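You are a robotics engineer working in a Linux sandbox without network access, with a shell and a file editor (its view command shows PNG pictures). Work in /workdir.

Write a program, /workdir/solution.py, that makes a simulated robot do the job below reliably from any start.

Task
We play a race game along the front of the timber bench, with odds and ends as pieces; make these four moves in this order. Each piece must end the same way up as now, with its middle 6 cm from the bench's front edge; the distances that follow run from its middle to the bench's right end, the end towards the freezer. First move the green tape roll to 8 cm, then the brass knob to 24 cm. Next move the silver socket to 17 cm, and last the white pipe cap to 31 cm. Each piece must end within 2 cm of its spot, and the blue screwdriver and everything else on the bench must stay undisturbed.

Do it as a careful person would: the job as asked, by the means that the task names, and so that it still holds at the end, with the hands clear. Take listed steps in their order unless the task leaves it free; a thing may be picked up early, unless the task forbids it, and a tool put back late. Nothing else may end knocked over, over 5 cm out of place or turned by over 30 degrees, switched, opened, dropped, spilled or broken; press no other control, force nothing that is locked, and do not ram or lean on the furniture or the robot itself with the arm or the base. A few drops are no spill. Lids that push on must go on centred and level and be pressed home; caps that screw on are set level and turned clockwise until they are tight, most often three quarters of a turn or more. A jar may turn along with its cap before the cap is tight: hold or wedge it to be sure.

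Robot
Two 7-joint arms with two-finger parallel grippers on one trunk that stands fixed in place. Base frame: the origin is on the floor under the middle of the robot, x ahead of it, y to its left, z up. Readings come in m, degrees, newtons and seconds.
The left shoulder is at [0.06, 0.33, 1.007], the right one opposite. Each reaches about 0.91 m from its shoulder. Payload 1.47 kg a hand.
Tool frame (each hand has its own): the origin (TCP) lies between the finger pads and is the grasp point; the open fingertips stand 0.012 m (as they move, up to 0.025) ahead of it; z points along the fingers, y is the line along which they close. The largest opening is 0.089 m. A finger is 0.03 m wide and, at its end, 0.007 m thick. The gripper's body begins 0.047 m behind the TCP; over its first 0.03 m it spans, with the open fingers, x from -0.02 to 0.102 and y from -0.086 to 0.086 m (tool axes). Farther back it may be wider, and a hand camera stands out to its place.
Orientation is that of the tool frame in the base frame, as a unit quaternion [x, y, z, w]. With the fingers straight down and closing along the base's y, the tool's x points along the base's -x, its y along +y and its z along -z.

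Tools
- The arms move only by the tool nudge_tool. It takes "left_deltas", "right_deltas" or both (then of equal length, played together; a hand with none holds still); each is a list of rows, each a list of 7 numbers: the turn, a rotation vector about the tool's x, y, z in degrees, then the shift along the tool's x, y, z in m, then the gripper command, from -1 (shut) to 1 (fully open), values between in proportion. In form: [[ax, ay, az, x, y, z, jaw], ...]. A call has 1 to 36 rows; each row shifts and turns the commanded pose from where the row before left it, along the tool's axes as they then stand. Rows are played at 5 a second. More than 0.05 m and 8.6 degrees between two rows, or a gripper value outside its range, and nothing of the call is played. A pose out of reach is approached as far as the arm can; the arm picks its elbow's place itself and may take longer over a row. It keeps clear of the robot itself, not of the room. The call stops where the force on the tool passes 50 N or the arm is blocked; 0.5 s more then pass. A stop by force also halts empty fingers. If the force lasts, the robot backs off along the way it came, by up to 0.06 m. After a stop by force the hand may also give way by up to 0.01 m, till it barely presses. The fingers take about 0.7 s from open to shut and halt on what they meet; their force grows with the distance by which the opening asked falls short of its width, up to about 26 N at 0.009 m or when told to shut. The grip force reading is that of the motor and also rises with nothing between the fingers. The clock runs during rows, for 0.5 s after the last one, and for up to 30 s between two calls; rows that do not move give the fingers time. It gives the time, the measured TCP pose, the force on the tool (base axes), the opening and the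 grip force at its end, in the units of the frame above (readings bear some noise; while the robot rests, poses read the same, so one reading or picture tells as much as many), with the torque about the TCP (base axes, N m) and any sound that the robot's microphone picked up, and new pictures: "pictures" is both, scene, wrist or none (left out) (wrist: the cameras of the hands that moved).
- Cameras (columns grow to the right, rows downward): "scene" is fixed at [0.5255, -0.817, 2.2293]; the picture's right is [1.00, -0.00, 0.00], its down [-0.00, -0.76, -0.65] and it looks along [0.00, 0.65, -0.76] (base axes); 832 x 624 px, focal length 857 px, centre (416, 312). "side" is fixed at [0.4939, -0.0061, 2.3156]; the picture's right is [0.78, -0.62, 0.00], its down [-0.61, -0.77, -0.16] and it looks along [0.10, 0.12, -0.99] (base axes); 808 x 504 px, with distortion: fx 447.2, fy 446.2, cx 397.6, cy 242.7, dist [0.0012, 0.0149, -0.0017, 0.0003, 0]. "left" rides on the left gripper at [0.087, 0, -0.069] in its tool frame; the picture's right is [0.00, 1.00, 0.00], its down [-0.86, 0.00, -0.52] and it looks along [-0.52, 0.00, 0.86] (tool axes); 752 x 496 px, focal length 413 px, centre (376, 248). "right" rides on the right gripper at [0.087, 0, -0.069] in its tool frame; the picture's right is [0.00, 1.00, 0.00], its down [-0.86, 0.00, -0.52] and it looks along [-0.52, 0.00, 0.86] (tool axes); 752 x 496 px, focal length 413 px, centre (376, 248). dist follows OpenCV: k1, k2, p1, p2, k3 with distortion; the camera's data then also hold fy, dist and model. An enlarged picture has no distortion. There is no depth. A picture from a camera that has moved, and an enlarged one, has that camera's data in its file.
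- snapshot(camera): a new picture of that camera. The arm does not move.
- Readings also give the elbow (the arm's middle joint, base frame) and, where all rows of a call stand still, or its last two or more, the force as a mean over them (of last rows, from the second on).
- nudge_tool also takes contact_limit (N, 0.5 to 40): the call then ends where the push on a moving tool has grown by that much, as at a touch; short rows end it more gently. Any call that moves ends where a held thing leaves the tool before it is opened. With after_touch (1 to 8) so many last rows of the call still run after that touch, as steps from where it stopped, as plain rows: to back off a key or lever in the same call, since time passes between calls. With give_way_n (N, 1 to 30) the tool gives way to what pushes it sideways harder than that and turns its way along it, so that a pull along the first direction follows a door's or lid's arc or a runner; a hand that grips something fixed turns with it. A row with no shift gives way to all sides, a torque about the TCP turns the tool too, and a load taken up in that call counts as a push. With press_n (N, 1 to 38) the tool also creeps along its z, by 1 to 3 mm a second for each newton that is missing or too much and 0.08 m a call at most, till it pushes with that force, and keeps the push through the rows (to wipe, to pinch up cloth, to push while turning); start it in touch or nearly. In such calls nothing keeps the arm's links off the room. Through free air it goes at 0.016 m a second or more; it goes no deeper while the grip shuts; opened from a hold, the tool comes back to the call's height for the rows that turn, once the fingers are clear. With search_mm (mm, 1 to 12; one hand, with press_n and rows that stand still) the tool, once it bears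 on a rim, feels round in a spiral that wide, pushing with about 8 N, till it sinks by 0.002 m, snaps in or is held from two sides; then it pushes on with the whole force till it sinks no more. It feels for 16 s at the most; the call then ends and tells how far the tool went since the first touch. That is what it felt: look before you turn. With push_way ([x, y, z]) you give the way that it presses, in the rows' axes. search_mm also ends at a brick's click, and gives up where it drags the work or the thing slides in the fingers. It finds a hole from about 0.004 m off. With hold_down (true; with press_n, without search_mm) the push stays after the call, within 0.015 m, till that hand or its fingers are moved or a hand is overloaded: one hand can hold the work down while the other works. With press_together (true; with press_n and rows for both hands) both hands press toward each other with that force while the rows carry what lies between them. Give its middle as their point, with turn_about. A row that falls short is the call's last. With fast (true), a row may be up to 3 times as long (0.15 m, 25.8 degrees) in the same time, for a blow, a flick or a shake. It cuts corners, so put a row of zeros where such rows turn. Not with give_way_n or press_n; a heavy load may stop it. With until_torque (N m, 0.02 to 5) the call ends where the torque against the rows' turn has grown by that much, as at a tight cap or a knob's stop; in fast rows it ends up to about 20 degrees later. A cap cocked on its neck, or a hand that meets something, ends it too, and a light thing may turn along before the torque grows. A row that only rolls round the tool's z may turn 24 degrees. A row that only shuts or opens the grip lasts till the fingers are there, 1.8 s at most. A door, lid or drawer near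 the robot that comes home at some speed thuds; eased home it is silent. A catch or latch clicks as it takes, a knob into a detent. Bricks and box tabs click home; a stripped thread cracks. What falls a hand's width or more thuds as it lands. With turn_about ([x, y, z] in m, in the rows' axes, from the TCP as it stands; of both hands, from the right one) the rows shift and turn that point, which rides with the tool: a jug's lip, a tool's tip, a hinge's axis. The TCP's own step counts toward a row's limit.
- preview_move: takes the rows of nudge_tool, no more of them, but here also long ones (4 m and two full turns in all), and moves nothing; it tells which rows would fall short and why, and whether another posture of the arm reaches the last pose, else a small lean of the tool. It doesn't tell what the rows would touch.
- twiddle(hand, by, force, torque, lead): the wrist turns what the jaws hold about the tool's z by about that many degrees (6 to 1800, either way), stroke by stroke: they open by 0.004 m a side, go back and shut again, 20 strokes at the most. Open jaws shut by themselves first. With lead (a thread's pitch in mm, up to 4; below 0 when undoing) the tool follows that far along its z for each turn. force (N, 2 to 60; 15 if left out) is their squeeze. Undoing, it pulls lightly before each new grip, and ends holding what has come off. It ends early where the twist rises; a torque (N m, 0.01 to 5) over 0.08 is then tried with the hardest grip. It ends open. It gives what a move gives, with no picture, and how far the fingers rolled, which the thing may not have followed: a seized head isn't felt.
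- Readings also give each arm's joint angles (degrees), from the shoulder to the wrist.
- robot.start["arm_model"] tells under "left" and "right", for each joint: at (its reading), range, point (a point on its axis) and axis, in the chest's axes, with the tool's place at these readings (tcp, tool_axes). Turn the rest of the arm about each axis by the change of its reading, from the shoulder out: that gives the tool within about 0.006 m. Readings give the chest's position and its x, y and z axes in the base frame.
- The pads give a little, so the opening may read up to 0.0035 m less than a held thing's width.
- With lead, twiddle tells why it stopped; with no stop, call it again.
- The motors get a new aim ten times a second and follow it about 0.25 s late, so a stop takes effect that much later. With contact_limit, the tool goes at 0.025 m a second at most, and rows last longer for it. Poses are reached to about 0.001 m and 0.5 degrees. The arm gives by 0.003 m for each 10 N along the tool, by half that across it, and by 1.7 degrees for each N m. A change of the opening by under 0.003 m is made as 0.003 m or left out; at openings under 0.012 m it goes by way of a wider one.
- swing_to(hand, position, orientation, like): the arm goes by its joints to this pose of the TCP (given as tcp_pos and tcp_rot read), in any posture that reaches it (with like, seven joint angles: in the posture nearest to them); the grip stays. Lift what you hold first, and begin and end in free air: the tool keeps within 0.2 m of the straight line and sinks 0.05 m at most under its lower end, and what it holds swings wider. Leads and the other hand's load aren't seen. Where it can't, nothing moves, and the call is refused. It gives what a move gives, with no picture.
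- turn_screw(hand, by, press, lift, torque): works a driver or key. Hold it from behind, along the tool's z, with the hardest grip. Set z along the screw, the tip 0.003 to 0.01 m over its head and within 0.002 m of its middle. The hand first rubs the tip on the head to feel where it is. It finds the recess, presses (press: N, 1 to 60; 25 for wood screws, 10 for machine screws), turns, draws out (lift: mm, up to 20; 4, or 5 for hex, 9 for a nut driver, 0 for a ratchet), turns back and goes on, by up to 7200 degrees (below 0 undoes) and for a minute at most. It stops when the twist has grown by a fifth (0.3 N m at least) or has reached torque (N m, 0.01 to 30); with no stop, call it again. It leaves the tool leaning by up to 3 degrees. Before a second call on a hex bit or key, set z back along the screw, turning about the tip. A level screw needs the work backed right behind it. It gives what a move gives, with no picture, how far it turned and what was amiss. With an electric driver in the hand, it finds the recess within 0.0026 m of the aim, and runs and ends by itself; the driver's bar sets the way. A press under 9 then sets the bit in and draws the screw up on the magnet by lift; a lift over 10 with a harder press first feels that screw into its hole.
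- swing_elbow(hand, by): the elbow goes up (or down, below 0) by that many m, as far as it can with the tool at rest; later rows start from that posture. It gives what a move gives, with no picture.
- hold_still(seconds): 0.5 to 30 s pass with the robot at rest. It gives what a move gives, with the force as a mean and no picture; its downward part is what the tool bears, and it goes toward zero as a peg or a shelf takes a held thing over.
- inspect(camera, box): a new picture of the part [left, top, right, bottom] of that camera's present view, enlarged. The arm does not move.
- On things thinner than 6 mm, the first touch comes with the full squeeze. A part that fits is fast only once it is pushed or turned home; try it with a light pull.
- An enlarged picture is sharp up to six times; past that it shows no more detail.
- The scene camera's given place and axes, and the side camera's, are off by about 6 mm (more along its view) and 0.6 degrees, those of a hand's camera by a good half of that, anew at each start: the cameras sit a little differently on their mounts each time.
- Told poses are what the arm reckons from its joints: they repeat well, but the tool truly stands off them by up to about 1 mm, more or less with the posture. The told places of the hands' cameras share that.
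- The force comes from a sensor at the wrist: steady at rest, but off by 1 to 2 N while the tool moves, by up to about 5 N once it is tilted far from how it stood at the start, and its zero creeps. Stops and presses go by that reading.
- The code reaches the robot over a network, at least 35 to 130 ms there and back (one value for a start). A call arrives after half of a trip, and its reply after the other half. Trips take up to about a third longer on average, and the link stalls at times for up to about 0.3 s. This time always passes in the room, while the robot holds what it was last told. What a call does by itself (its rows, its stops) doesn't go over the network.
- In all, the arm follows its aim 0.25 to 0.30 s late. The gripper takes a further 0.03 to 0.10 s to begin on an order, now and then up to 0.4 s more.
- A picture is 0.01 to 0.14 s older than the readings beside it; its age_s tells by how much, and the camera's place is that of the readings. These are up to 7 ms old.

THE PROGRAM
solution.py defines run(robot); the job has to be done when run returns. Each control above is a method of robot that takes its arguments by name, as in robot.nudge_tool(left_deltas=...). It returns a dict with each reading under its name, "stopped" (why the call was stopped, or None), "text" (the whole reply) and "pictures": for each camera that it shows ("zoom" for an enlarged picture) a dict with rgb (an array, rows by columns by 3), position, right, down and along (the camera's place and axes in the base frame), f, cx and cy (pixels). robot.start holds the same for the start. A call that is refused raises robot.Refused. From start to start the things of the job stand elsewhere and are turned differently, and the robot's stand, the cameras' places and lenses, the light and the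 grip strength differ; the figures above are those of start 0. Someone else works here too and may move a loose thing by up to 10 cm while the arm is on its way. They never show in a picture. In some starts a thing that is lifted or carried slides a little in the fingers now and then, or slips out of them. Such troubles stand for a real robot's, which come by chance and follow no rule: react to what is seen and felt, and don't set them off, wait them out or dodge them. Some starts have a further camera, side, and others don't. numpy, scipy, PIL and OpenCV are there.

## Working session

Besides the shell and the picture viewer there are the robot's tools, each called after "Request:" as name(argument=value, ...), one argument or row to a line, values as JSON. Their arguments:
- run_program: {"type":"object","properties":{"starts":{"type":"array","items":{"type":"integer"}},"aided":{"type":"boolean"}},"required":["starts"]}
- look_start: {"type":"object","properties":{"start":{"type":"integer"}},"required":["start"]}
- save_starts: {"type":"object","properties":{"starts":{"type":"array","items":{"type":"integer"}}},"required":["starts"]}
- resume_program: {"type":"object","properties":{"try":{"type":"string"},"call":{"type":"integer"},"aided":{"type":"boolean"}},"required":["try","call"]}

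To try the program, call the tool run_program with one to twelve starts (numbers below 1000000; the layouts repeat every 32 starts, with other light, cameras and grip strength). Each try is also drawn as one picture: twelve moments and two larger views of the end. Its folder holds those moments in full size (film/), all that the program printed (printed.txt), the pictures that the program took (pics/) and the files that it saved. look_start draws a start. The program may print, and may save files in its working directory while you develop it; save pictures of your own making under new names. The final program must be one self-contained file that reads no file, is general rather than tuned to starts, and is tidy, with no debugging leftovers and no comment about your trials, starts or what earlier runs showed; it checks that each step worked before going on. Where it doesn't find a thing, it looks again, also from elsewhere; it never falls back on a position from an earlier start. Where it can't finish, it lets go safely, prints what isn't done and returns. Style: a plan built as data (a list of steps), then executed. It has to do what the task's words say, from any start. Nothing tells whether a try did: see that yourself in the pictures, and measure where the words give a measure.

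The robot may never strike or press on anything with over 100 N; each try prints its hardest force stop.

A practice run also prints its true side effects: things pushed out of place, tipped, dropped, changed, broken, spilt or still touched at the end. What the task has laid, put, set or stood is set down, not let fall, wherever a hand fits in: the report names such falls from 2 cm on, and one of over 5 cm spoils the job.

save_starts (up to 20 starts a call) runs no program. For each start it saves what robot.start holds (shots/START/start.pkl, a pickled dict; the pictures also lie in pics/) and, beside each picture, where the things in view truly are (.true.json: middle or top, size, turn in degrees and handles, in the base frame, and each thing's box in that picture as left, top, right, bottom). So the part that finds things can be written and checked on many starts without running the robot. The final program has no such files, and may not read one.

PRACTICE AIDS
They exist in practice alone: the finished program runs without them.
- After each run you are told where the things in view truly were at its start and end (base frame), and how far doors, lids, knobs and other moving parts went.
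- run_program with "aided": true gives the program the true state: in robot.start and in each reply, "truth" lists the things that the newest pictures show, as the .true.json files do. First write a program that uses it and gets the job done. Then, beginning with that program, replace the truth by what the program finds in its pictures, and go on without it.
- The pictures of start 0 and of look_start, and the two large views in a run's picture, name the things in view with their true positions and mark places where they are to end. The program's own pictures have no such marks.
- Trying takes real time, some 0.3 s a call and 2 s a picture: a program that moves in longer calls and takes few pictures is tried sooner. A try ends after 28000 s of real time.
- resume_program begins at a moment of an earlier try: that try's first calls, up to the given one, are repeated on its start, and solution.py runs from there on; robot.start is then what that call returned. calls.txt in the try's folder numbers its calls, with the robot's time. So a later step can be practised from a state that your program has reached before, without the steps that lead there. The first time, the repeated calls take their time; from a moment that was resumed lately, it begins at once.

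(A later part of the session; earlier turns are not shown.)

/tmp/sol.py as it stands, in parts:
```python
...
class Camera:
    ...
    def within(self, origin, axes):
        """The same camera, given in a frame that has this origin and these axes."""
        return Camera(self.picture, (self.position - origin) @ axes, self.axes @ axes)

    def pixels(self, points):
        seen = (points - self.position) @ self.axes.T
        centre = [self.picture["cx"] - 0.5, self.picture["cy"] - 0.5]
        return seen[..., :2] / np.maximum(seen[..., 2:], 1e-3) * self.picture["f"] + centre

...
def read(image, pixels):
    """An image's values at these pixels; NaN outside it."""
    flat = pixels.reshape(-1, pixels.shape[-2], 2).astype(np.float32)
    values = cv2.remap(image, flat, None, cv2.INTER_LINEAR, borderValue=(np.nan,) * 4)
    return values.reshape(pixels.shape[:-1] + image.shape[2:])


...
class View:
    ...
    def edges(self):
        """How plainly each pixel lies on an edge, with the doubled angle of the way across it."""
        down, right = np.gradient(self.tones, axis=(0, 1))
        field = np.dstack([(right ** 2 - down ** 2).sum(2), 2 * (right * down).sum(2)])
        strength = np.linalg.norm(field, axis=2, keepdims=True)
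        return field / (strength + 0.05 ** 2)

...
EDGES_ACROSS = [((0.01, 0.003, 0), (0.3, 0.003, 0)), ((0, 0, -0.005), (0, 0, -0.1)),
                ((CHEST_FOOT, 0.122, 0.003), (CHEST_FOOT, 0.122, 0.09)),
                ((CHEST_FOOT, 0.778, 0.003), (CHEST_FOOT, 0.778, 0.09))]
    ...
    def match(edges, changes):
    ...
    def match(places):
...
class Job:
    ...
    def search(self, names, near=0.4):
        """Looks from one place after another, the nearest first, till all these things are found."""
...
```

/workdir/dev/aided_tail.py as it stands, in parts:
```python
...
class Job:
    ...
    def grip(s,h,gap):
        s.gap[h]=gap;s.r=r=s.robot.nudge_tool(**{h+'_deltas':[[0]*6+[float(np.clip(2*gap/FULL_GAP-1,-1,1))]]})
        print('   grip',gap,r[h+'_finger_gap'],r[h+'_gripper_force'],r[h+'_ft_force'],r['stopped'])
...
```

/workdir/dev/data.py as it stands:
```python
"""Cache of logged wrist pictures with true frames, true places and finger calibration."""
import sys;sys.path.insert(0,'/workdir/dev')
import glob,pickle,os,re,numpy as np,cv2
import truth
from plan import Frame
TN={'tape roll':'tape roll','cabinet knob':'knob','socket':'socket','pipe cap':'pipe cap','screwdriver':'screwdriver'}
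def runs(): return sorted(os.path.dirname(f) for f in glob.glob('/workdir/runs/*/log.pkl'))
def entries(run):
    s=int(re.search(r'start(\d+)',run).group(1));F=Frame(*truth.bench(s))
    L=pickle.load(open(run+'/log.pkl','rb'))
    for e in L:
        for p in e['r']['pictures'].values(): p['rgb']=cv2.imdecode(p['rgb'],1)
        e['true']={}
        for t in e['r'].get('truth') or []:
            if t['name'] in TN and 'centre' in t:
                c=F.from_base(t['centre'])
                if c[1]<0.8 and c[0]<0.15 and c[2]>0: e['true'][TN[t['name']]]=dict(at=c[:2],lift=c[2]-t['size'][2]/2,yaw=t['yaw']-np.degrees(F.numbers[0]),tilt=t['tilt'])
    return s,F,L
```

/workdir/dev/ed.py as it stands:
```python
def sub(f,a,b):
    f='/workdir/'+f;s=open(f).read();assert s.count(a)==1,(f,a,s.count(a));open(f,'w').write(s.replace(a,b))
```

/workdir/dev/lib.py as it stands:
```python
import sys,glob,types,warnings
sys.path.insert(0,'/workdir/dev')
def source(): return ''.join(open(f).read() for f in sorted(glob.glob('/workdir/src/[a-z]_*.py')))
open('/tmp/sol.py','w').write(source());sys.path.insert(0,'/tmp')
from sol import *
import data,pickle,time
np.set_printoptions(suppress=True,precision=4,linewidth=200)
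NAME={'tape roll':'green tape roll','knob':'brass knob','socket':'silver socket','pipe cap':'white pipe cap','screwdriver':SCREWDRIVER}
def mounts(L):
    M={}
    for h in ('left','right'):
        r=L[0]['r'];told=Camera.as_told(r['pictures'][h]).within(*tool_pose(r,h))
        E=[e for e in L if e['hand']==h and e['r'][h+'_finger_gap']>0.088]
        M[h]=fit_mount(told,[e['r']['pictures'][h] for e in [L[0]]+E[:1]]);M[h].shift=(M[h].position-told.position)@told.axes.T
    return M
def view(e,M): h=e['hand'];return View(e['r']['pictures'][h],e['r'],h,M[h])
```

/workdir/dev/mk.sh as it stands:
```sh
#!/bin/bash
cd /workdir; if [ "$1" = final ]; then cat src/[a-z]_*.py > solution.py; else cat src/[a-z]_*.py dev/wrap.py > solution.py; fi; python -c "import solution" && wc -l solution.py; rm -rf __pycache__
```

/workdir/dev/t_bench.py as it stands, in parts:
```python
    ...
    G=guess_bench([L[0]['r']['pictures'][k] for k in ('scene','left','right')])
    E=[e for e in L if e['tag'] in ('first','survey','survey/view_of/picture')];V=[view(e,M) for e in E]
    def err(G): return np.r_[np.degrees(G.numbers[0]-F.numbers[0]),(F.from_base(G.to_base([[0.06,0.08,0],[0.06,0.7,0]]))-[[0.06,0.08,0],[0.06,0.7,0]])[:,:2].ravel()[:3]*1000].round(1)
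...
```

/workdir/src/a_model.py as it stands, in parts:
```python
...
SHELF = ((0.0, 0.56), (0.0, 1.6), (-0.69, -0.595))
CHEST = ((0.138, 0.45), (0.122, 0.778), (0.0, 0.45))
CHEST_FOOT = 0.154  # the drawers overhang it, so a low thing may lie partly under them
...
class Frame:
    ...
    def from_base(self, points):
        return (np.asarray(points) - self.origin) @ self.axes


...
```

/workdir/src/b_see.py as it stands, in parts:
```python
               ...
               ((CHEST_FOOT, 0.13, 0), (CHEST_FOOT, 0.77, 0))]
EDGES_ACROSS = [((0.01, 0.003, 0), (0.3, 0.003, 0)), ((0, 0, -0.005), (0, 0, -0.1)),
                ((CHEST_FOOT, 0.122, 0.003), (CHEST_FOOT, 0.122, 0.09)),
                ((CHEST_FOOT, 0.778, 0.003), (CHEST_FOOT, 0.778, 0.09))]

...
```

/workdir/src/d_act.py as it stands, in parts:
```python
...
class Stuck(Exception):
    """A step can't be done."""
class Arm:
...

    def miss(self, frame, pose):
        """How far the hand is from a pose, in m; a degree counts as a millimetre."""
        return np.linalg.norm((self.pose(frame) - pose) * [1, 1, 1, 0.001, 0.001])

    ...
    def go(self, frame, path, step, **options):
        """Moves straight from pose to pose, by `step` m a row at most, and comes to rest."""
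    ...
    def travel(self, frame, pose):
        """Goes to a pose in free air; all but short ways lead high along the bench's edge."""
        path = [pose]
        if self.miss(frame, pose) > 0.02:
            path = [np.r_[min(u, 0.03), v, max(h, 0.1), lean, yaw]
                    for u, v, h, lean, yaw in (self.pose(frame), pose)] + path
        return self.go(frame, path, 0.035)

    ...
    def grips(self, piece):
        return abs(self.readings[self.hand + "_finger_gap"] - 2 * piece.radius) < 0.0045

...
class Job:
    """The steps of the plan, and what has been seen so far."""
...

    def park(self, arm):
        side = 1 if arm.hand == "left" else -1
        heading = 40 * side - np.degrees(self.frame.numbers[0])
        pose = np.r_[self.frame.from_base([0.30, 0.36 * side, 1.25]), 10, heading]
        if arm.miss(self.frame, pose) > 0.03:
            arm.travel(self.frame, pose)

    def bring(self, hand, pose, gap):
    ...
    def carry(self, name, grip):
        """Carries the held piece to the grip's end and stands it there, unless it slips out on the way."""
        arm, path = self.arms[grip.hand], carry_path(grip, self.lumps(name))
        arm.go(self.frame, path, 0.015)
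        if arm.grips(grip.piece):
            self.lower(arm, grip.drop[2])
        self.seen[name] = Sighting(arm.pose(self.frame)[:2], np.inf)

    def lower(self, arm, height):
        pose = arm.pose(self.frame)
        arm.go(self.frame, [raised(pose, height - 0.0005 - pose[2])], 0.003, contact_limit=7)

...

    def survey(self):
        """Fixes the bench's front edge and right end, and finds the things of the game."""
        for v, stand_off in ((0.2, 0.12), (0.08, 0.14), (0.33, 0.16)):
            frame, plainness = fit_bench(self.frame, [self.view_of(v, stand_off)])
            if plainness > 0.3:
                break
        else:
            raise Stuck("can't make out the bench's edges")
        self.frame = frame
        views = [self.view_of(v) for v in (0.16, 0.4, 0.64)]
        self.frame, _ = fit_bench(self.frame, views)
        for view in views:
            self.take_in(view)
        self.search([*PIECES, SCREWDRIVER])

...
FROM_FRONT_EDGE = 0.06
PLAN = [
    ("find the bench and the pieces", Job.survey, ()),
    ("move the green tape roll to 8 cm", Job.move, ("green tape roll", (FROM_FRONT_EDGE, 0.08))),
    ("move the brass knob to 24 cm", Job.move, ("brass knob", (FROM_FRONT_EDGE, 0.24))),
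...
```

View /workdir/viz/b.png

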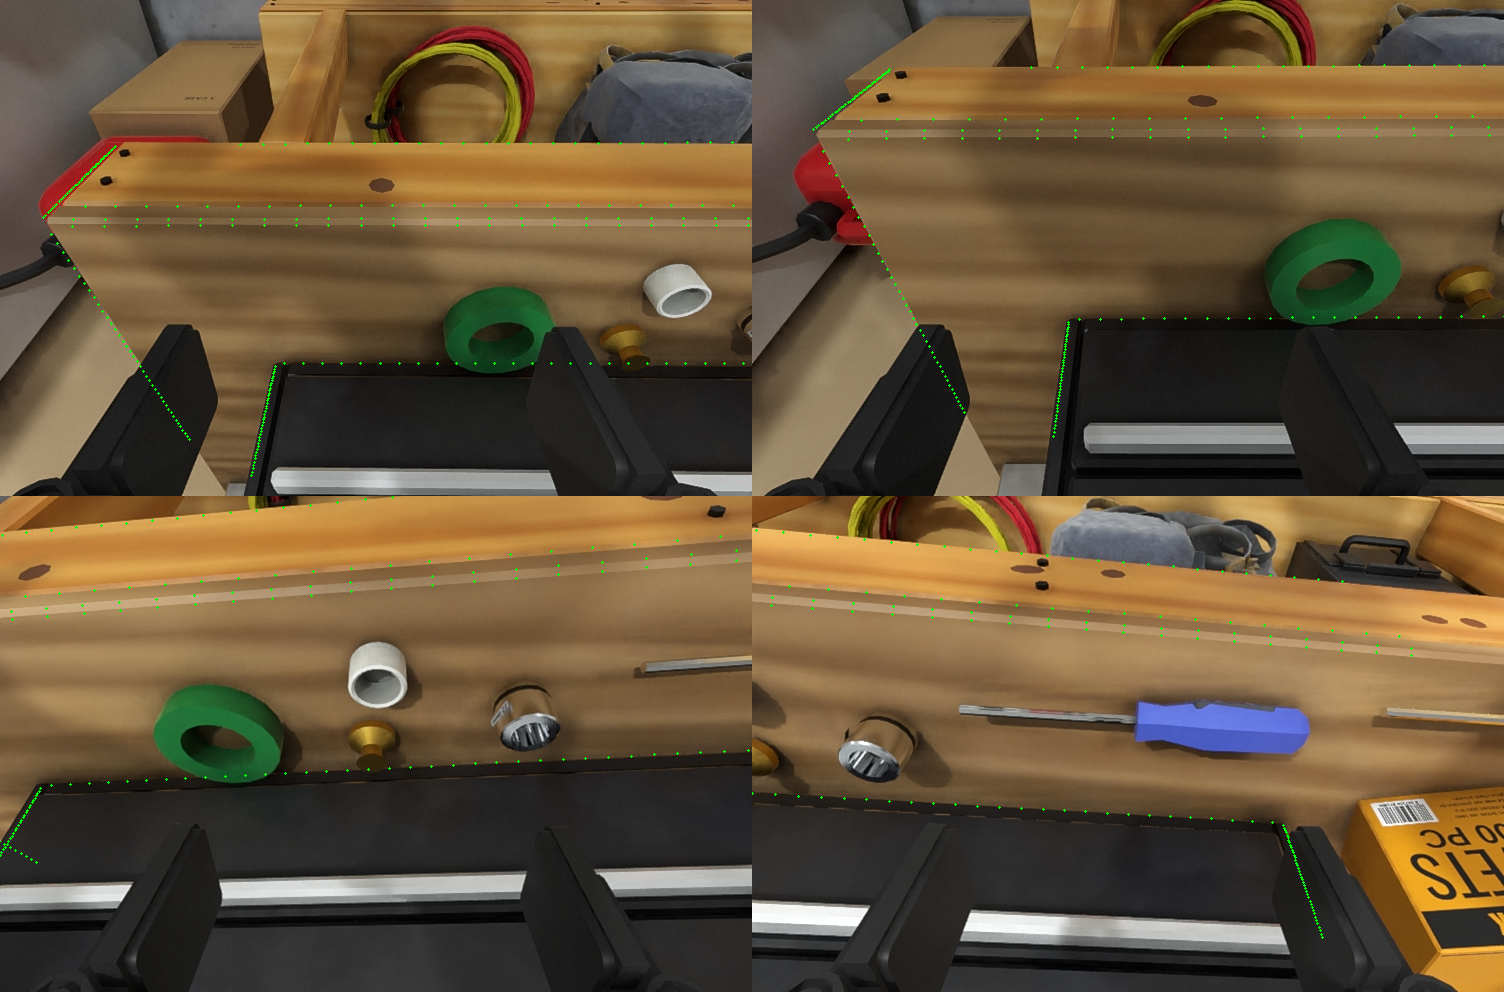

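```bash
cd /workdir && cat > dev/t_curve.py <<'EOF'
from lib import *
import warnings;warnings.simplefilter('ignore')
tiles=[]
for run in data.runs():
    if '008' in run or not any(a in run for a in sys.argv[1:]): continue
    s,F,L=data.entries(run);M=mounts(L)
    E=[e for e in L if e['tag'] in ('first','survey','survey/view_of/picture')];V=[view(e,M) for e in E][:2]
    im=np.full((130,400,3),255,np.uint8);cv2.line(im,(200,0),(200,130),(180,180,180))
    for x in (100,300): cv2.line(im,(x,0),(x,130),(230,230,230))
    dv=np.arange(-0.02,0.02,0.0005)
    for k,v in enumerate(V):
        cam=v.camera.within(F.origin,F.axes);field=v.edges()
        for (a,b),col in zip(EDGES_ACROSS[:3],[(0,0,255),(0,160,0),(255,0,0)]):
            line=cam.pixels(np.linspace(a,b,60)+dv[:,None,None]*[0,1,0]);way=np.gradient(line,axis=1);ang=2*np.arctan2(way[...,1],way[...,0]);f=read(field,line)
            sc=np.nansum(-f[...,0]*np.cos(ang)-f[...,1]*np.sin(ang),1)/60
            cv2.polylines(im,[np.c_[200+dv*10000,60*(k+1)-sc*55].astype(np.int32)],False,col)
    cv2.putText(im,str(s),(2,12),0,0.5,(0,0,0));tiles.append(im)
while len(tiles)%4: tiles.append(tiles[0]*0+255)
cv2.imwrite('viz/c.png',np.vstack([np.hstack(tiles[i:i+4]) for i in range(0,len(tiles),4)]))
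EOF
python dev/t_curve.py 009 010 011
```

```text
(no output)
```

View /workdir/viz/c.png

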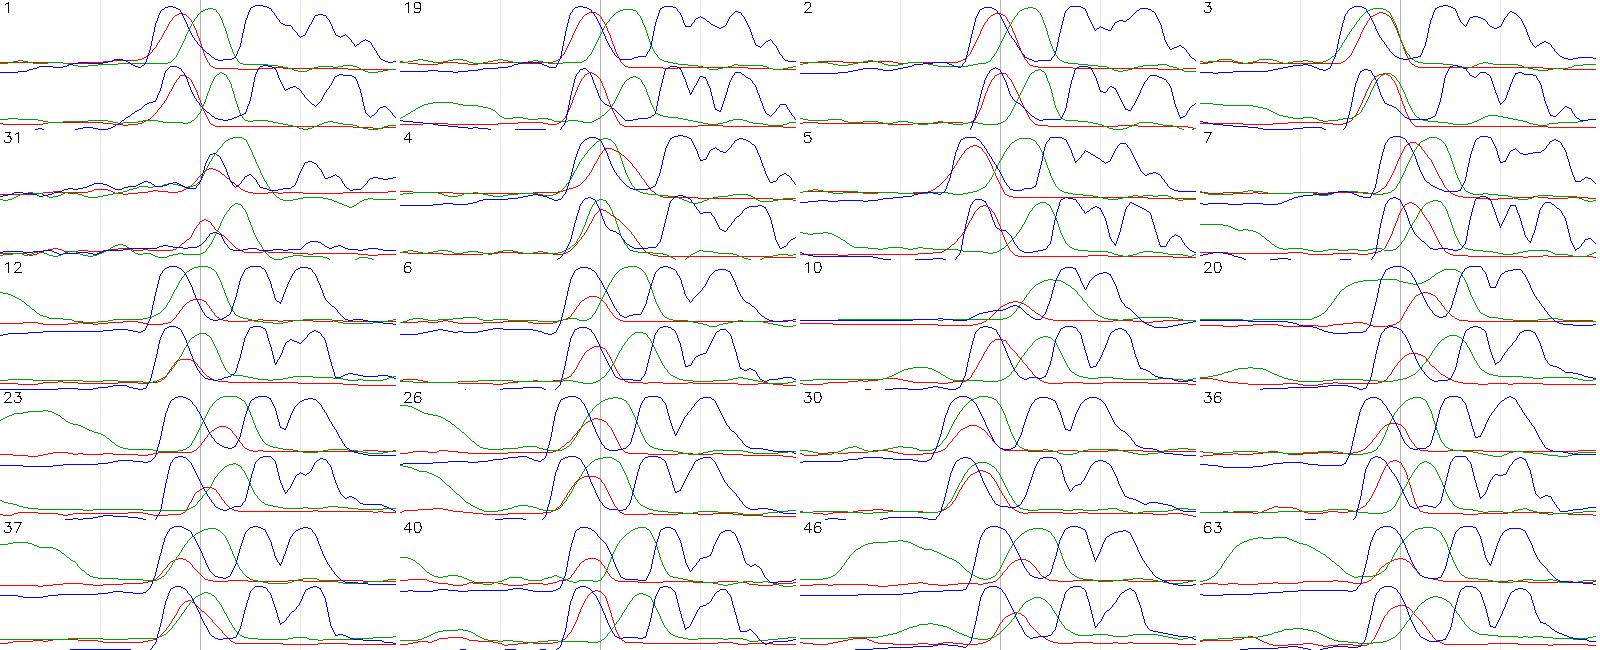

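```bash
cd /workdir/dev && python - <<'EOF'
from ed import sub
sub('src/b_see.py',"""EDGES_ACROSS = [((0.01, 0.003, 0), (0.3, 0.003, 0)), ((0, 0, -0.005), (0, 0, -0.1)),
                ((CHEST_FOOT, 0.122, 0.003), (CHEST_FOOT, 0.122, 0.09)),
                ((CHEST_FOOT, 0.778, 0.003), (CHEST_FOOT, 0.778, 0.09))]""","""EDGES_ACROSS = [((0.01, 0.0025, 0), (0.3, 0.0025, 0)), ((0, 0.003, -0.005), (0, 0.003, -0.1)),
                *[((CHEST_FOOT, v, 0.003), (CHEST_FOOT, v, 0.09)) for v in CHEST[1]]]""")
sub('src/a_model.py',"(0.122, 0.778)","(0.1205, 0.7795)")
sub('src/d_act.py',"""    def park(self, arm):
        side = 1 if arm.hand == "left" else -1
        heading = 40 * side - np.degrees(self.frame.numbers[0])
        pose = np.r_[self.frame.from_base([0.30, 0.36 * side, 1.25]), 10, heading]
        if arm.miss(self.frame, pose) > 0.03:
            arm.travel(self.frame, pose)
""","""    def rest_pose(self, arm, lean=10, outward=40):
        \"\"\"A pose before the arm's own shoulder, clear of the bench and of the other arm's work.\"\"\"
        side = 1 if arm.hand == "left" else -1
        yaw = outward * side - np.degrees(self.frame.numbers[0])
        return np.r_[self.frame.from_base([0.30, 0.36 * side, 1.25]), lean, yaw]

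    def park(self, arm):
        if arm.miss(self.frame, self.rest_pose(arm)) > 0.03:
            arm.travel(self.frame, self.rest_pose(arm))
""")
sub('src/d_act.py',"""    def survey(self):
""","""    def unwind_wrists(self):
        \"\"\"Rolls a hand the long way round if its last joint would run out on the way to the pieces.\"\"\"
        for arm in self.arms.values():
            if arm.last_joint() > 0:
                arm.go(self.frame, [self.rest_pose(arm, 0, outward) for outward in (-40, -180, -320)], 0.035)
            if arm.last_joint() > 0:
                raise Stuck(f"the {arm.hand} wrist won't turn")

    def survey(self):
""")
sub('src/d_act.py',"""    def miss(self, frame, pose):""","""    def last_joint(self):
        return self.readings[self.hand + "_joint angles"][-1]

    def miss(self, frame, pose):""")
sub('src/d_act.py',"""PLAN = [
""","""PLAN = [
    ("get the wrists ready", Job.unwind_wrists, ()),
""")
sub('src/d_act.py',"""        if arm.grips(grip.piece):
            self.lower(arm, grip.drop[2])
""","""        if arm.grips(grip.piece):
            if arm.miss(self.frame, path[-1]) > 0.007:
                self.awkward.append((grip.hand, grip.drop))
            self.lower(arm, grip.drop[2])
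""")
EOF
cd .. && python dev/t_bench.py 009 010 011 | cut -d']' -f4- ; dev/mk.sh; grep -h "STOP" runs/011*/dev.txt | cut -c1-260; grep -l "take/set_gap" runs/011*/dev.txt | while read f; do echo $f $(grep -m1 " r nudge" $f | sed 's/.* j //'); done
```

```text
 [-0.1 12.3 12.6 13. ] [-0.1 -0.9 -1.1  0.6] 0.58 [-0.1 -0.4 -1.   0.5] 0.68 [-0.3 -0.5 -0.2  2.9] 0.54
 [ 0.6 20.1  5.1 13.8] [ 0.1  0.1 -0.2 -0.8] 0.59 [ 0.2  0.4 -0.4 -1.4] 0.65 [ 0.   0.1 -0.3  0.1] 0.56
 [  0.6  -5.6  17.  -12. ] [ 0.1  0.4 -0.2 -0.8] 0.63 [-0.1 -0.7  0.7  0.3] 0.64 [ 0.2  0.3  0.5 -2. ] 0.55
 [  0.7 -10.4   3.9 -18. ] [-0.1 -2.8 -1.5 -1.5] 0.56 [-0.2 -2.2 -1.4 -0.4] 0.63 [-0.3 -1.9 -1.6  1.4] 0.53
 [  1.   17.8 -78.5   7.1] [ 0.4 -0.3  1.5 -5. ] 0.45 [ 0.1 -1.3  1.6 -2.8] 0.55 [ 0.5 -0.5  1.4 -5.6] 0.39
 [ -0.1   4.2 -16.9   5.3] [  1.   -2.1  -0.5 -12.6] 0.55 [-0.4 -4.   0.7 -0.2] 0.46 [ 0.7 -1.9 -0.8 -9.6] 0.43
 [-0.4  4.4  6.6  8.8] [-0.4  1.3 -1.2  5.6] 0.58 [ 0.   1.2 -1.1  1.1] 0.53 [-0.4  1.2 -0.5  5.2] 0.55
 [ 0.6 13.4 14.6  7.2] [ 0.3 -0.6  1.3 -4.1] 0.58 [ 0.  -0.8  1.2 -0.9] 0.69 [ 0.2 -0.6  1.  -3.1] 0.50
 [ 0.5  7.4 -2.   2.5] [-0.  -1.  -0.8 -1. ] 0.61 [-0.  -1.  -1.4 -0.5] 0.68 [-0.2 -0.7 -1.1  1.1] 0.60
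 [ -0.    3.6 -11.3   3.7] [ 0.3  0.8 -0.7 -2. ] 0.61 [ 0.1  0.6 -0.1 -0.3] 0.69 [ 0.1  0.5 -0.1 -0.6] 0.58
 [-0.  -5.5 40.6 -5.1] [ 0.3  0.9  1.4 -2.8] 0.63 [ 0.2 -0.4  0.2 -2.3] 0.55 [ 0.5  0.7 -0.6 -4.8] 0.59
 [-0.2  4.3 17.6  5.9] [ 0.1  0.1  1.9 -0.7] 0.64 [-0.   0.4  1.2  0.6] 0.68 [-0.   0.2  0.9  0.4] 0.56
 [-0.1  3.5  6.4  4.5] [-0.4 -1.   1.6  3.3] 0.61 [-0.1 -0.6  0.5  0.3] 0.56 [-0.3 -0.6  0.2  2.8] 0.61
 [ -0.2   2.5 -76.7   4.8] [-0.3 -0.6 -0.5  2.9] 0.64 [-0.1 -1.3 -0.3 -0.2] 0.72 [-0.1 -0.6 -1.2  1. ] 0.63
 [-0.1  4.5 -2.7  5.7] [ 0.4 -0.6 -3.1 -4.8] 0.61 [-0.1 -1.3 -1.7  0.2] 0.66 [ 0.2 -1.1 -2.6 -2.9] 0.56
 [  0.6  -3.8   9.5 -10.1] [ 0.1 -0.3 -0.9 -1.5] 0.66 [-0.  -0.5  0.1 -0.5] 0.59 [ 0.1  0.1 -0.6 -1.3] 0.58
 [ 0.2 -5.4 10.7 -7.5] [ 0.7  0.6 -2.6 -7.1] 0.62 [-0.1 -1.7 -0.  -0.3] 0.52 [ 0.7 -0.1 -2.4 -7.1] 0.55
 [  0.3  17.3 -27.3  14.2] [ 0.3  1.1 -0.7 -1.7] 0.63 [ 0.  -0.2  0.7 -0.3] 0.51 [ 0.3  0.5 -0.1 -2.3] 0.59
 [-0.8 -1.6 10.8  6.5] [ 0.1 -0.6  1.7 -1.2] 0.65 [ 0.1 -1.   1.4 -1.6] 0.60 [ 0.1 -0.5  1.5 -1.4] 0.62
 [  0.5  15.7 -15.9  10.7] [ 0.3  0.4 -0.7 -3.1] 0.65 [-0.  -0.6  0.5 -0.5] 0.71 [ 0.3  0.2 -0.3 -3.4] 0.63
958 solution.py
44 86s r nudge move/attempt/carry/lower 6 [ 0.0504  0.1712  0.0423 25.1    -4.9   ] STOP stopped in row 4 (right hand): the force on the tool changed by as much as was asked; the commanded pose now lies on the row's line, as far along as the tool got gap 0.033
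119 205s l nudge move/attempt/carry/lower 6 [  0.0543   0.1721   0.0351  35.3    -22.1   ] STOP stopped in row 6 (left hand): the force on the tool changed by as much as was asked; the commanded pose now lies on the row's line, as far along as the tool got gap
44 92s r nudge move/attempt/carry/lower 6 [ 0.0536  0.1688  0.0432 35.2    -5.3   ] STOP stopped in row 4 (right hand): the force on the tool changed by as much as was asked; the commanded pose now lies on the row's line, as far along as the tool got gap 0.033
runs/011_start10/dev.txt [ 46 2 -22 75 -3 94 -156]
runs/011_start20/dev.txt [ 73 -10 -42 85 -12 94 -150]
runs/011_start23/dev.txt [ 72 -13 -41 87 -14 94 -150]
runs/011_start26/dev.txt [ 37 -42 -14 103 -20 113 -123]
runs/011_start30/dev.txt [ 42 0 -24 77 -3 94 -163]
runs/011_start36/dev.txt [ 34 4 -17 75 -3 87 -163]
runs/011_start37/dev.txt [ 45 -4 -28 81 -6 93 -160]
runs/011_start40/dev.txt [ 67 0 -53 78 -2 93 -166]
runs/011_start46/dev.txt [ 47 -10 -21 88 -8 93 -153]
runs/011_start63/dev.txt [-88 -40 27 106 20 101 169]
```

Request:
run_program(
  starts=[63,26,9,27],
  aided=true,
)

```text
start 63: the program ran to its end; ended at 133 s after 62 calls; force stops 0; side effects: none; picture: runs/012_start63/film.png
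truly, at the start (base frame, m): tape roll middle [0.401, -0.59, 1.08], turned -164.0 degrees; cabinet knob middle [0.484, -0.47, 1.083], turned -112.0 degrees; socket middle [0.546, -0.39, 1.085], turned 179.0 degrees; pipe cap middle [0.793, -0.254, 1.081], turned 167.0 degrees; screwdriver middle [0.664, -0.297, 1.085], turned -135.0 degrees; black chest second drawer middle [0.676, -0.52, 1.22], slid to 0.0 (shut 0.0, open 0.213); black chest third drawer middle [0.677, -0.521, 1.305], slid to 0.0 (shut 0.0, open 0.213); black chest bottom drawer middle [0.676, -0.52, 1.126], slid to 0.0 (shut 0.0, open 0.213); black chest fourth drawer middle [0.68, -0.524, 1.377], slid to 0.0 (shut 0.0, open 0.213); black chest top drawer middle [0.68, -0.524, 1.436], slid to 0.0 (shut 0.0, open 0.213)
truly, at the end (base frame, m): tape roll middle [0.304, -0.672, 1.08], turned 178.0 degrees; cabinet knob middle [0.418, -0.558, 1.083], turned -115.0 degrees; socket middle [0.368, -0.608, 1.085], turned 169.0 degrees; pipe cap middle [0.469, -0.51, 1.081], turned 159.0 degrees; screwdriver middle [0.664, -0.297, 1.085], turned -135.0 degrees; black chest second drawer middle [0.676, -0.52, 1.22], slid to 0.0 (shut 0.0, open 0.213); black chest third drawer middle [0.677, -0.521, 1.305], slid to 0.0 (shut 0.0, open 0.213); black chest bottom drawer middle [0.676, -0.52, 1.126], slid to 0.0 (shut 0.0, open 0.213); black chest fourth drawer middle [0.68, -0.524, 1.377], slid to 0.0 (shut 0.0, open 0.213)
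truly, parts that move: black chest second drawer slides from 0 (shut) to 213 (open) mm: 0 at the start, 0 to 0 on the way, 0 at the end; black chest third drawer slides from 0 (shut) to 213 (open) mm: 0 at the start, 0 to 0 on the way, 0 at the end; black chest bottom drawer slides from 0 (shut) to 213 (open) mm: 0 at the start, 0 to 0 on the way, 0 at the end; black chest fourth drawer slides from 0 (shut) to 213 (open) mm: 0 at the start, 0 to 0 on the way, 0 at the end; black chest top drawer slides from 0 (shut) to 213 (open) mm: 0 at the start, 0 to 0 on the way, 0 at the end
All four pieces stand on their spots.
calls 62 clock 132.6 cpu 21 stops 2 awk 0 frame -44.99 [ 0.6293 -0.3392]

start 26: the program ran to its end; ended at 138 s after 63 calls; force stops 0; side effects: none; picture: runs/012_start26/film.png
truly, at the start (base frame, m): tape roll middle [0.504, 0.422, 1.08], turned 138.0 degrees; cabinet knob middle [0.401, 0.47, 1.083], turned -172.0 degrees; socket middle [0.309, 0.535, 1.085], turned 54.0 degrees; pipe cap middle [0.426, 0.552, 1.081], turned -88.0 degrees; screwdriver middle [0.218, 0.633, 1.085], turned 128.0 degrees; black chest second drawer middle [0.485, 0.641, 1.22], slid to 0.0 (shut 0.0, open 0.213); black chest third drawer middle [0.486, 0.642, 1.305], slid to 0.0 (shut 0.0, open 0.213); black chest bottom drawer middle [0.484, 0.64, 1.126], slid to 0.0 (shut 0.0, open 0.213); black chest fourth drawer middle [0.489, 0.645, 1.377], slid to 0.0 (shut 0.0, open 0.213); black chest top drawer middle [0.489, 0.645, 1.436], slid to 0.0 (shut 0.0, open 0.213); work glove middle [0.443, 0.825, 1.496], turned -45.0 degrees; work glove middle [0.443, 0.827, 1.523], turned -42.0 degrees; hardware pack middle [0.696, 0.52,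 1.55], turned -45.0 degrees
truly, at the end (base frame, m): tape roll middle [0.637, 0.267, 1.08], turned 139.0 degrees; cabinet knob middle [0.523, 0.381, 1.083], turned -173.0 degrees; socket middle [0.574, 0.331, 1.085], turned -5.0 degrees; pipe cap middle [0.477, 0.432, 1.081], turned -88.0 degrees; screwdriver middle [0.218, 0.633, 1.085], turned 128.0 degrees; black chest second drawer middle [0.485, 0.641, 1.22], slid to 0.0 (shut 0.0, open 0.213); black chest third drawer middle [0.486, 0.642, 1.305], slid to 0.0 (shut 0.0, open 0.213); black chest bottom drawer middle [0.484, 0.64, 1.126], slid to 0.0 (shut 0.0, open 0.213); black chest fourth drawer middle [0.489, 0.645, 1.377], slid to 0.0 (shut 0.0, open 0.213); black chest top drawer middle [0.489, 0.645, 1.436], slid to 0.0 (shut 0.0, open 0.213)
truly, parts that move: black chest second drawer slides from 0 (shut) to 213 (open) mm: 0 at the start, 0 to 0 on the way, 0 at the end; black chest third drawer slides from 0 (shut) to 213 (open) mm: 0 at the start, 0 to 0 on the way, 0 at the end; black chest bottom drawer slides from 0 (shut) to 213 (open) mm: 0 at the start, 0 to 0 on the way, 0 at the end; black chest fourth drawer slides from 0 (shut) to 213 (open) mm: 0 at the start, 0 to 0 on the way, 0 at the end; black chest top drawer slides from 0 (shut) to 213 (open) mm: 0 at the start, 0 to 0 on the way, 0 at the end
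All four pieces stand on their spots.
calls 63 clock 137.9 cpu 20 stops 0 awk 0 frame 44.95 [ 0.5791 -0.3407]

start 9: the program ran to its end; ended at 159 s after 68 calls; force stops 0; side effects: none; picture: runs/012_start9/film.png
truly, at the start (base frame, m): tape roll middle [0.668, -0.05, 1.08], turned -112.0 degrees; cabinet knob middle [0.609, 0.057, 1.083], turned -29.0 degrees; socket middle [0.697, 0.169, 1.085], turned -9.0 degrees; pipe cap middle [0.683, 0.38, 1.081], turned -73.0 degrees; screwdriver middle [0.621, 0.331, 1.085], turned -88.0 degrees
truly, at the end (base frame, m): tape roll middle [0.639, -0.26, 1.08], turned -121.0 degrees; cabinet knob middle [0.641, -0.099, 1.083], turned -40.0 degrees; socket middle [0.639, -0.169, 1.085], turned -30.0 degrees; pipe cap middle [0.642, -0.028, 1.081], turned -82.0 degrees; screwdriver middle [0.621, 0.331, 1.085], turned -88.0 degrees; screwdriver middle [0.61, 0.55, 1.085], turned -90.0 degrees
truly, parts that move: black chest second drawer slides from 0 (shut) to 213 (open) mm: 0 at the start, 0 to 0 on the way, 0 at the end; black chest third drawer slides from 0 (shut) to 213 (open) mm: 0 at the start, 0 to 0 on the way, 0 at the end; black chest bottom drawer slides from 0 (shut) to 213 (open) mm: 0 at the start, 0 to 0 on the way, 0 at the end; black chest fourth drawer slides from 0 (shut) to 213 (open) mm: 0 at the start, 0 to 0 on the way, 0 at the end; black chest top drawer slides from 0 (shut) to 213 (open) mm: 0 at the start, 0 to 0 on the way, 0 at the end
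All four pieces stand on their spots.
calls 68 clock 158.9 cpu 22 stops 0 awk 0 frame 0.01 [ 0.5793 -0.3396]

start 27: the program ran to its end; ended at 141 s after 66 calls; force stops 0; side effects: none; picture: runs/012_start27/film.png
truly, at the start (base frame, m): tape roll middle [0.71, -0.234, 1.08], turned 53.0 degrees; cabinet knob middle [0.65, -0.093, 1.083], turned 137.0 degrees; socket middle [0.734, -0.026, 1.085], turned -95.0 degrees; pipe cap middle [0.647, 0.176, 1.081], turned -1.0 degrees; screwdriver middle [0.737, 0.185, 1.085], turned -82.0 degrees
truly, at the end (base frame, m): tape roll middle [0.69, -0.31, 1.08], turned 49.0 degrees; cabinet knob middle [0.689, -0.15, 1.083], turned 136.0 degrees; socket middle [0.687, -0.219, 1.085], turned -106.0 degrees; pipe cap middle [0.69, -0.082, 1.081], turned -23.0 degrees; screwdriver middle [0.737, 0.185, 1.085], turned -82.0 degrees; screwdriver middle [0.66, 0.5, 1.085], turned -90.0 degrees
truly, parts that move: black chest second drawer slides from 0 (shut) to 213 (open) mm: 0 at the start, 0 to 0 on the way, 0 at the end; black chest bottom drawer slides from 0 (shut) to 213 (open) mm: 0 at the start, 0 to 0 on the way, 0 at the end; black chest third drawer slides from 0 (shut) to 213 (open) mm: 0 at the start, 0 to 0 on the way, 0 at the end; black chest fourth drawer slides from 0 (shut) to 213 (open) mm: 0 at the start, 0 to 0 on the way, 0 at the end; black chest top drawer slides from 0 (shut) to 213 (open) mm: 0 at the start, 0 to 0 on the way, 0 at the end
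All four pieces stand on their spots.
calls 66 clock 141.1 cpu 20 stops 0 awk 0 frame -0.01 [ 0.6295 -0.3901]
```

```bash
cd /workdir && cat > dev/digest.py <<'EOF'
import sys,glob,re,numpy as np
def vec(s): return np.array([float(x) for x in s.split()])
for f in sorted(glob.glob('/workdir/runs/*/dev.txt')):
    if not any(a in f for a in sys.argv[1:]): continue
    out=[];last='';snaps=0;jmin=0;qs={};errs={}
    for l in open(f):
        m=re.match(r'(\d+) (\d+)s (\w) \w+ (\S+) \d+ \[(.*?)\] (.*?) ?gap (\S+) F \[(.*?)\] j \[(.*?)\]',l)
        if m:
            n,t,h,who,pose,stop,gap,F,j=m.groups();who='/'.join(who.split('/')[-2:]);last=f'#{n} {who}';F=vec(F);j=vec(j);jmin=min(jmin,j[6])
            if stop: out.append(f"{last} STOP {re.sub(r'.*?: ','',stop,count=1)[:40]} at {vec(pose)[:3].round(3).tolist()} gap {gap} F{F.round().tolist()}")
            elif np.linalg.norm(F)>5: out.append(f'{last} F {F.tolist()}')
            continue
        m=re.match(r'(\d+) snap \w+ (\S+)',l)
        if m:
            last=f'#{m[1]} snap';snaps+=1
            if 'search' in m[2] and not m[2].startswith('check'): out.append(f'{last} {m[2]}')
            continue
        m=re.match(r' +TRUTH (.*?) \[(.*?)\] -> \[(.*?)\] tilt (\S+)',l)
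        if m:
            a,b=vec(m[2]),vec(m[3])
            if float(m[4])>4 or not re.search('carry|lower',last): out.append(f'{last} {m[1].split()[-1]} {a.tolist()}->{b.tolist()} tilt {m[4]}')
            continue
        m=re.match(r' +see (.*?) \[.*?\] q(\S+) (?:err \[(.*?)\])? ?(.*)',l)
        if m and m[3] and 'rej' not in m[4]:
            e=np.linalg.norm(vec(m[3]));k=m[1].split()[-1];errs[k]=max(errs.get(k,0),e)
            if e>7: out.append(f'{last} see {k} q{m[2]} err {m[3]}')
        if 'Traceback' in l or 'Error' in l: out.append(l.strip())
    print(f.split('/')[-2],'snaps',snaps,'j7min',jmin,'err',{k:round(float(v),1) for k,v in errs.items()})
    for o in out: print('    ',o)
EOF
python dev/digest.py 012 011_start{30,20,37,23,36,10,40,46}; grep -E "unwind" runs/012*/dev.txt | cut -c1-200
```

```text
011_start10 snaps 17 j7min -166.0 err {'roll': 3.5, 'knob': 5.7, 'socket': 6.7, 'cap': 4.3, 'driver': 3.2}
011_start20 snaps 17 j7min -167.0 err {'roll': 2.1, 'socket': 2.4, 'knob': 2.0, 'cap': 1.9, 'driver': 2.8}
     #44 carry/lower STOP the force on the tool changed by as much at [0.05, 0.171, 0.042] gap 0.0331 F[-2.0, -0.0, 0.0]
011_start23 snaps 18 j7min -168.0 err {'roll': 2.5, 'knob': 2.9, 'socket': 3.0, 'cap': 2.8, 'driver': 0.5}
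     #30 snap move/attempt/look_for/search/view_of/picture
011_start30 snaps 17 j7min -168.0 err {'roll': 3.5, 'socket': 3.7, 'knob': 3.3, 'cap': 6.6, 'driver': 1.0}
011_start36 snaps 17 j7min -172.0 err {'roll': 2.2, 'knob': 2.0, 'socket': 3.3, 'cap': 2.1, 'driver': 4.1}
011_start37 snaps 17 j7min -172.0 err {'roll': 3.3, 'knob': 2.5, 'socket': 3.1, 'cap': 3.0, 'driver': 1.5}
011_start40 snaps 17 j7min -174.0 err {'roll': 1.9, 'knob': 2.3, 'socket': 2.2, 'cap': 3.1, 'driver': 0.4}
011_start46 snaps 17 j7min -167.0 err {'roll': 2.4, 'knob': 3.3, 'socket': 3.5, 'cap': 3.8, 'driver': 4.8}
     #44 carry/lower STOP the force on the tool changed by as much at [0.054, 0.169, 0.043] gap 0.0331 F[-1.0, -2.0, 1.0]
012_start26 snaps 17 j7min -137.0 err {'roll': 1.9, 'knob': 2.4, 'socket': 3.5, 'cap': 2.4, 'driver': 1.9}
012_start27 snaps 17 j7min -175.0 err {'roll': 2.7, 'knob': 2.3, 'socket': 382.6, 'cap': 1.9, 'driver': 3.4}
     #54 snap see socket q0.67 err  64.3 377.2
012_start63 snaps 17 j7min -162.0 err {'roll': 1.7, 'knob': 1.4, 'socket': 1.4, 'cap': 2.0, 'driver': 0.7}
     #20 carry/lower STOP the force on the tool changed by as much at [0.062, 0.078, 0.035] gap 0.0788 F[0.0, -0.0, 0.0]
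     #56 carry/lower STOP the force on the tool changed by as much at [0.049, 0.31, 0.043] gap 0.0295 F[0.0, 0.0, 1.0]
012_start9 snaps 17 j7min -175.0 err {'roll': 2.7, 'knob': 2.0, 'socket': 2.8, 'cap': 2.4, 'driver': 1.9}
runs/012_start26/dev.txt:1 9s l nudge unwind_wrists 36 [-0.117   0.4587  0.1798 -0.3    75.1   ]  gap 0.089 F [0.3 0.2 0.1] j [ 14 -34 -10  98  -6 115 -58]
runs/012_start26/dev.txt:2 12s l nudge unwind_wrists 13 [-0.1172  0.4583  0.1794 -0.     -4.8   ]  gap 0.089 F [0.1 0.2 0. ] j [  38  -37  -20   97  -14  118 -126]
runs/012_start27/dev.txt:1 9s r nudge unwind_wrists 36 [  -0.2986    0.0803    0.1796   -0.1    -125.1   ]  gap 0.0889 F [0.1 0.1 0.3] j [ 34 -36 -19  97 -13 117 -41]
runs/012_start27/dev.txt:2 12s r nudge unwind_wrists 14 [ -0.2983   0.08     0.1799   0.     -38.7   ]  gap 0.0889 F [ 0.   0.  -0.1] j [  63  -44  -28   95  -23  123 -110]
runs/012_start63/dev.txt:1 9s r nudge unwind_wrists 36 [ -0.1767   0.3148   0.1798   0.1    -75.5   ]  gap 0.0889 F [-0.1 -0.1  0.1] j [ 13 -33 -10  97  -6 115 -58]
runs/012_start63/dev.txt:2 12s r nudge unwind_wrists 13 [-0.1772  0.3146  0.1798 -0.      4.8   ]  gap 0.0889 F [-0.1  0.   0. ] j [  37  -37  -20   97  -14  118 -126]
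runs/012_start9/dev.txt:1 9s r nudge unwind_wrists 36 [  -0.2841   -0.0292    0.1801   -0.1    -120.5   ]  gap 0.0888 F [-0.2  0.1 -0.2] j [ 34 -36 -19  97 -13 117 -47]
runs/012_start9/dev.txt:2 12s r nudge unwind_wrists 13 [ -0.284   -0.0284   0.18    -0.1    -40.3   ]  gap 0.0888 F [-0.1  0.2  0. ] j [  62  -44  -27   96  -22  123 -111]
```

```bash
cd /workdir && grep -A7 -E "^(19|55) " runs/012_start63/dev.txt | cut -c1-150; grep -A6 -E "^(43) " runs/011_start20/dev.txt | cut -c1-150; grep -A5 -E "^(29) " runs/011_start23/dev.txt | cut -c1-150;grep -B5 -A6 -E "^54 " runs/012_start27/dev.txt | cut -c1-150
cat > dev/show.py <<'EOF'
from lib import *
T=[]
for a in sys.argv[1:]:
    run,n=a.split(':');s,F,L=data.entries('/workdir/runs/'+run);e=[e for e in L if e.get('n')==int(n)][0]
    T.append(e['r']['pictures'][e['hand']]['rgb'][:,:,::-1].copy())
if len(T)%2 and len(T)>1: T.append(T[0]*0)
cv2.imwrite('/workdir/viz/s.png',np.vstack([np.hstack(T[i:i+2]) for i in range(0,len(T),2)]))
EOF
python dev/show.py 012_start27:54 011_start23:28
```

```text
19 45s r nudge move/attempt/carry 15 [  0.0621   0.0779   0.0352  24.9    -21.9   ]  gap 0.0788 F [ 0.2 -0.2  0.1] j [  19  -51  -45  126  -53   79 -1
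      TRUTH green tape roll [0.072 0.205 0.01 ] -> [0.061 0.079 0.01 ] tilt 0
20 47s r nudge move/attempt/carry/lower 6 [  0.0621   0.0783   0.0352  24.9    -21.9   ] STOP stopped in row 3 (right hand): the force on the tool cha
21 48s r nudge move/attempt/let_go/set_gap 1 [  0.0621   0.0783   0.0352  24.9    -21.9   ]  gap 0.0889 F [0.5 0.1 0.3] j [  19  -51  -45  126  -53   
22 49s r nudge move/attempt/let_go 6 [  0.0426   0.0868   0.0799  25.     -22.4   ]  gap 0.0889 F [ 0.2 -0.1  0. ] j [  18  -50  -38  122  -49   85 -1
23 snap right move/attempt/picture
      see green tape roll [0.0594 0.0798] q0.93 err [-1.4  0.9] 
   TRIP brass knob right c0.0 [0.046 0.349] [0.06 0.24] [ 0.045  0.349  0.031 25.     0.   ] [ 0.059  0.24   0.031 25.    -5.   ]
--
55 122s r nudge move/attempt/carry 7 [ 0.0492  0.3098  0.0429 45.4     0.1   ]  gap 0.0295 F [0.3 0.2 0.2] j [  32  -46  -33  139  -66   61 -110]
      TRUTH white pipe cap [0.062 0.369 0.024] -> [0.063 0.31  0.011] tilt 0
56 123s r nudge move/attempt/carry/lower 6 [ 0.0492  0.31    0.0429 45.4     0.1   ] STOP stopped in row 4 (right hand): the force on the tool changed
57 124s r nudge move/attempt/let_go/set_gap 1 [ 0.0492  0.31    0.0429 45.4     0.1   ]  gap 0.0439 F [ 0.4  0.4 -0.2] j [  32  -46  -33  139  -66   6
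58 127s r nudge move/attempt/let_go 8 [ 0.004   0.3095  0.0873 45.4     0.2   ]  gap 0.0439 F [ 0.5  0.2 -0.2] j [  31  -50  -23  137  -59   70 -112]
59 snap right move/attempt/picture
      see brass knob [0.0597 0.2403] q0.65 err [-1.1  0.2] 
      see silver socket [0.0606 0.1699] q0.76 err [-0.3  0.6] 
43 84s r nudge move/attempt/carry 27 [ 0.05    0.1713  0.0423 25.     -4.9   ]  gap 0.0331 F [-1.7  0.3 -0.3] j [  71  -13  -51  110  -24   57 -146]
      TRUTH silver socket [0.12  0.35  0.015] -> [0.063 0.17  0.015] tilt 1
44 86s r nudge move/attempt/carry/lower 6 [ 0.0504  0.1712  0.0423 25.1    -4.9   ] STOP stopped in row 4 (right hand): the force on the tool changed 
45 87s r nudge move/attempt/let_go/set_gap 1 [ 0.0503  0.1713  0.0421 25.1    -4.9   ]  gap 0.0464 F [-1.5  0.1 -0.4] j [  71  -13  -51  110  -24   57
46 88s r nudge move/attempt/let_go 6 [ 0.0289  0.1727  0.0865 25.1    -4.9   ]  gap 0.0464 F [-1.5  0.2 -0.6] j [  70  -17  -45  105  -26   66 -145]
47 snap right move/attempt/picture
      see green tape roll [0.059  0.0811] q0.87 err [-0.6  1.1] 
29 61s l nudge move/attempt/look_for/search/view_of/bring/travel 8 [  0.0106   0.404    0.1499  20.1    -10.    ]  gap 0.0887 F [-0.2  0.3  0.6] j [  
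30 snap left move/attempt/look_for/search/view_of/picture
      see brass knob [0.11  0.394] q0.91 err [-0.1 -0.5] 
      see silver socket [0.0856 0.4902] q0.94 err [ 0.6 -0.3] 
      see white pipe cap [0.0488 0.4032] q0.98 err [-0.3 -0.2] 
31 65s l nudge move/attempt/hover/bring/travel 8 [ 0.0639  0.3943  0.0752 40.1    -0.1   ]  gap 0.0435 F [-1.   0.9  1.2] j [  23    5   15   97  -33 
52 snap left move/view_of/picture
      see brass knob [0.0586 0.2423] q0.88 err [-0.9  2.1] 
      see white pipe cap [0.0168 0.5664] q0.99 err [-0.7  0.2] 
   TRIP white pipe cap left c0.9 [0.017 0.566] [0.06 0.31] [ 0.011  0.566  0.031 35.     0.   ] [  0.055   0.312   0.031  35.    -22.   ]
53 110s l nudge move/attempt/hover/bring/travel 7 [-0.0205  0.5665  0.076  34.8     0.    ]  gap 0.044 F [ 0.2  0.  -0.4] j [  28   -6   -9  108  -16 
54 snap left move/attempt/picture
      see silver socket [0.1218 0.5484] q0.67 err [ 64.3 377.2] 
      see white pipe cap [0.0156 0.5664] q0.96 err [-1.9  0.2] 
      see driver [ 0.097  0.622 -1.316] q0.72 err [ 2.5 -2.7] (rejected)
55 112s l nudge move/attempt/hover/bring/travel 2 [-0.0219  0.5665  0.0763 34.8     0.    ]  gap 0.0444 F [ 0.2  0.1 -0.6] j [  28   -6   -9  108  -16
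56 115s l nudge move/attempt/take 13 [ 0.0101  0.5669  0.0307 35.4     0.    ]  gap 0.044 F [ 0.   0.1 -0.5] j [  27    0  -10  109  -16   38 -153]
57 116s l nudge move/attempt/take/set_gap 1 [ 0.0101  0.5669  0.0304 35.4     0.    ]  gap 0.0319 F [ 0.1  0.5 -0.5] j [  27    0  -10  109  -16   38 
```

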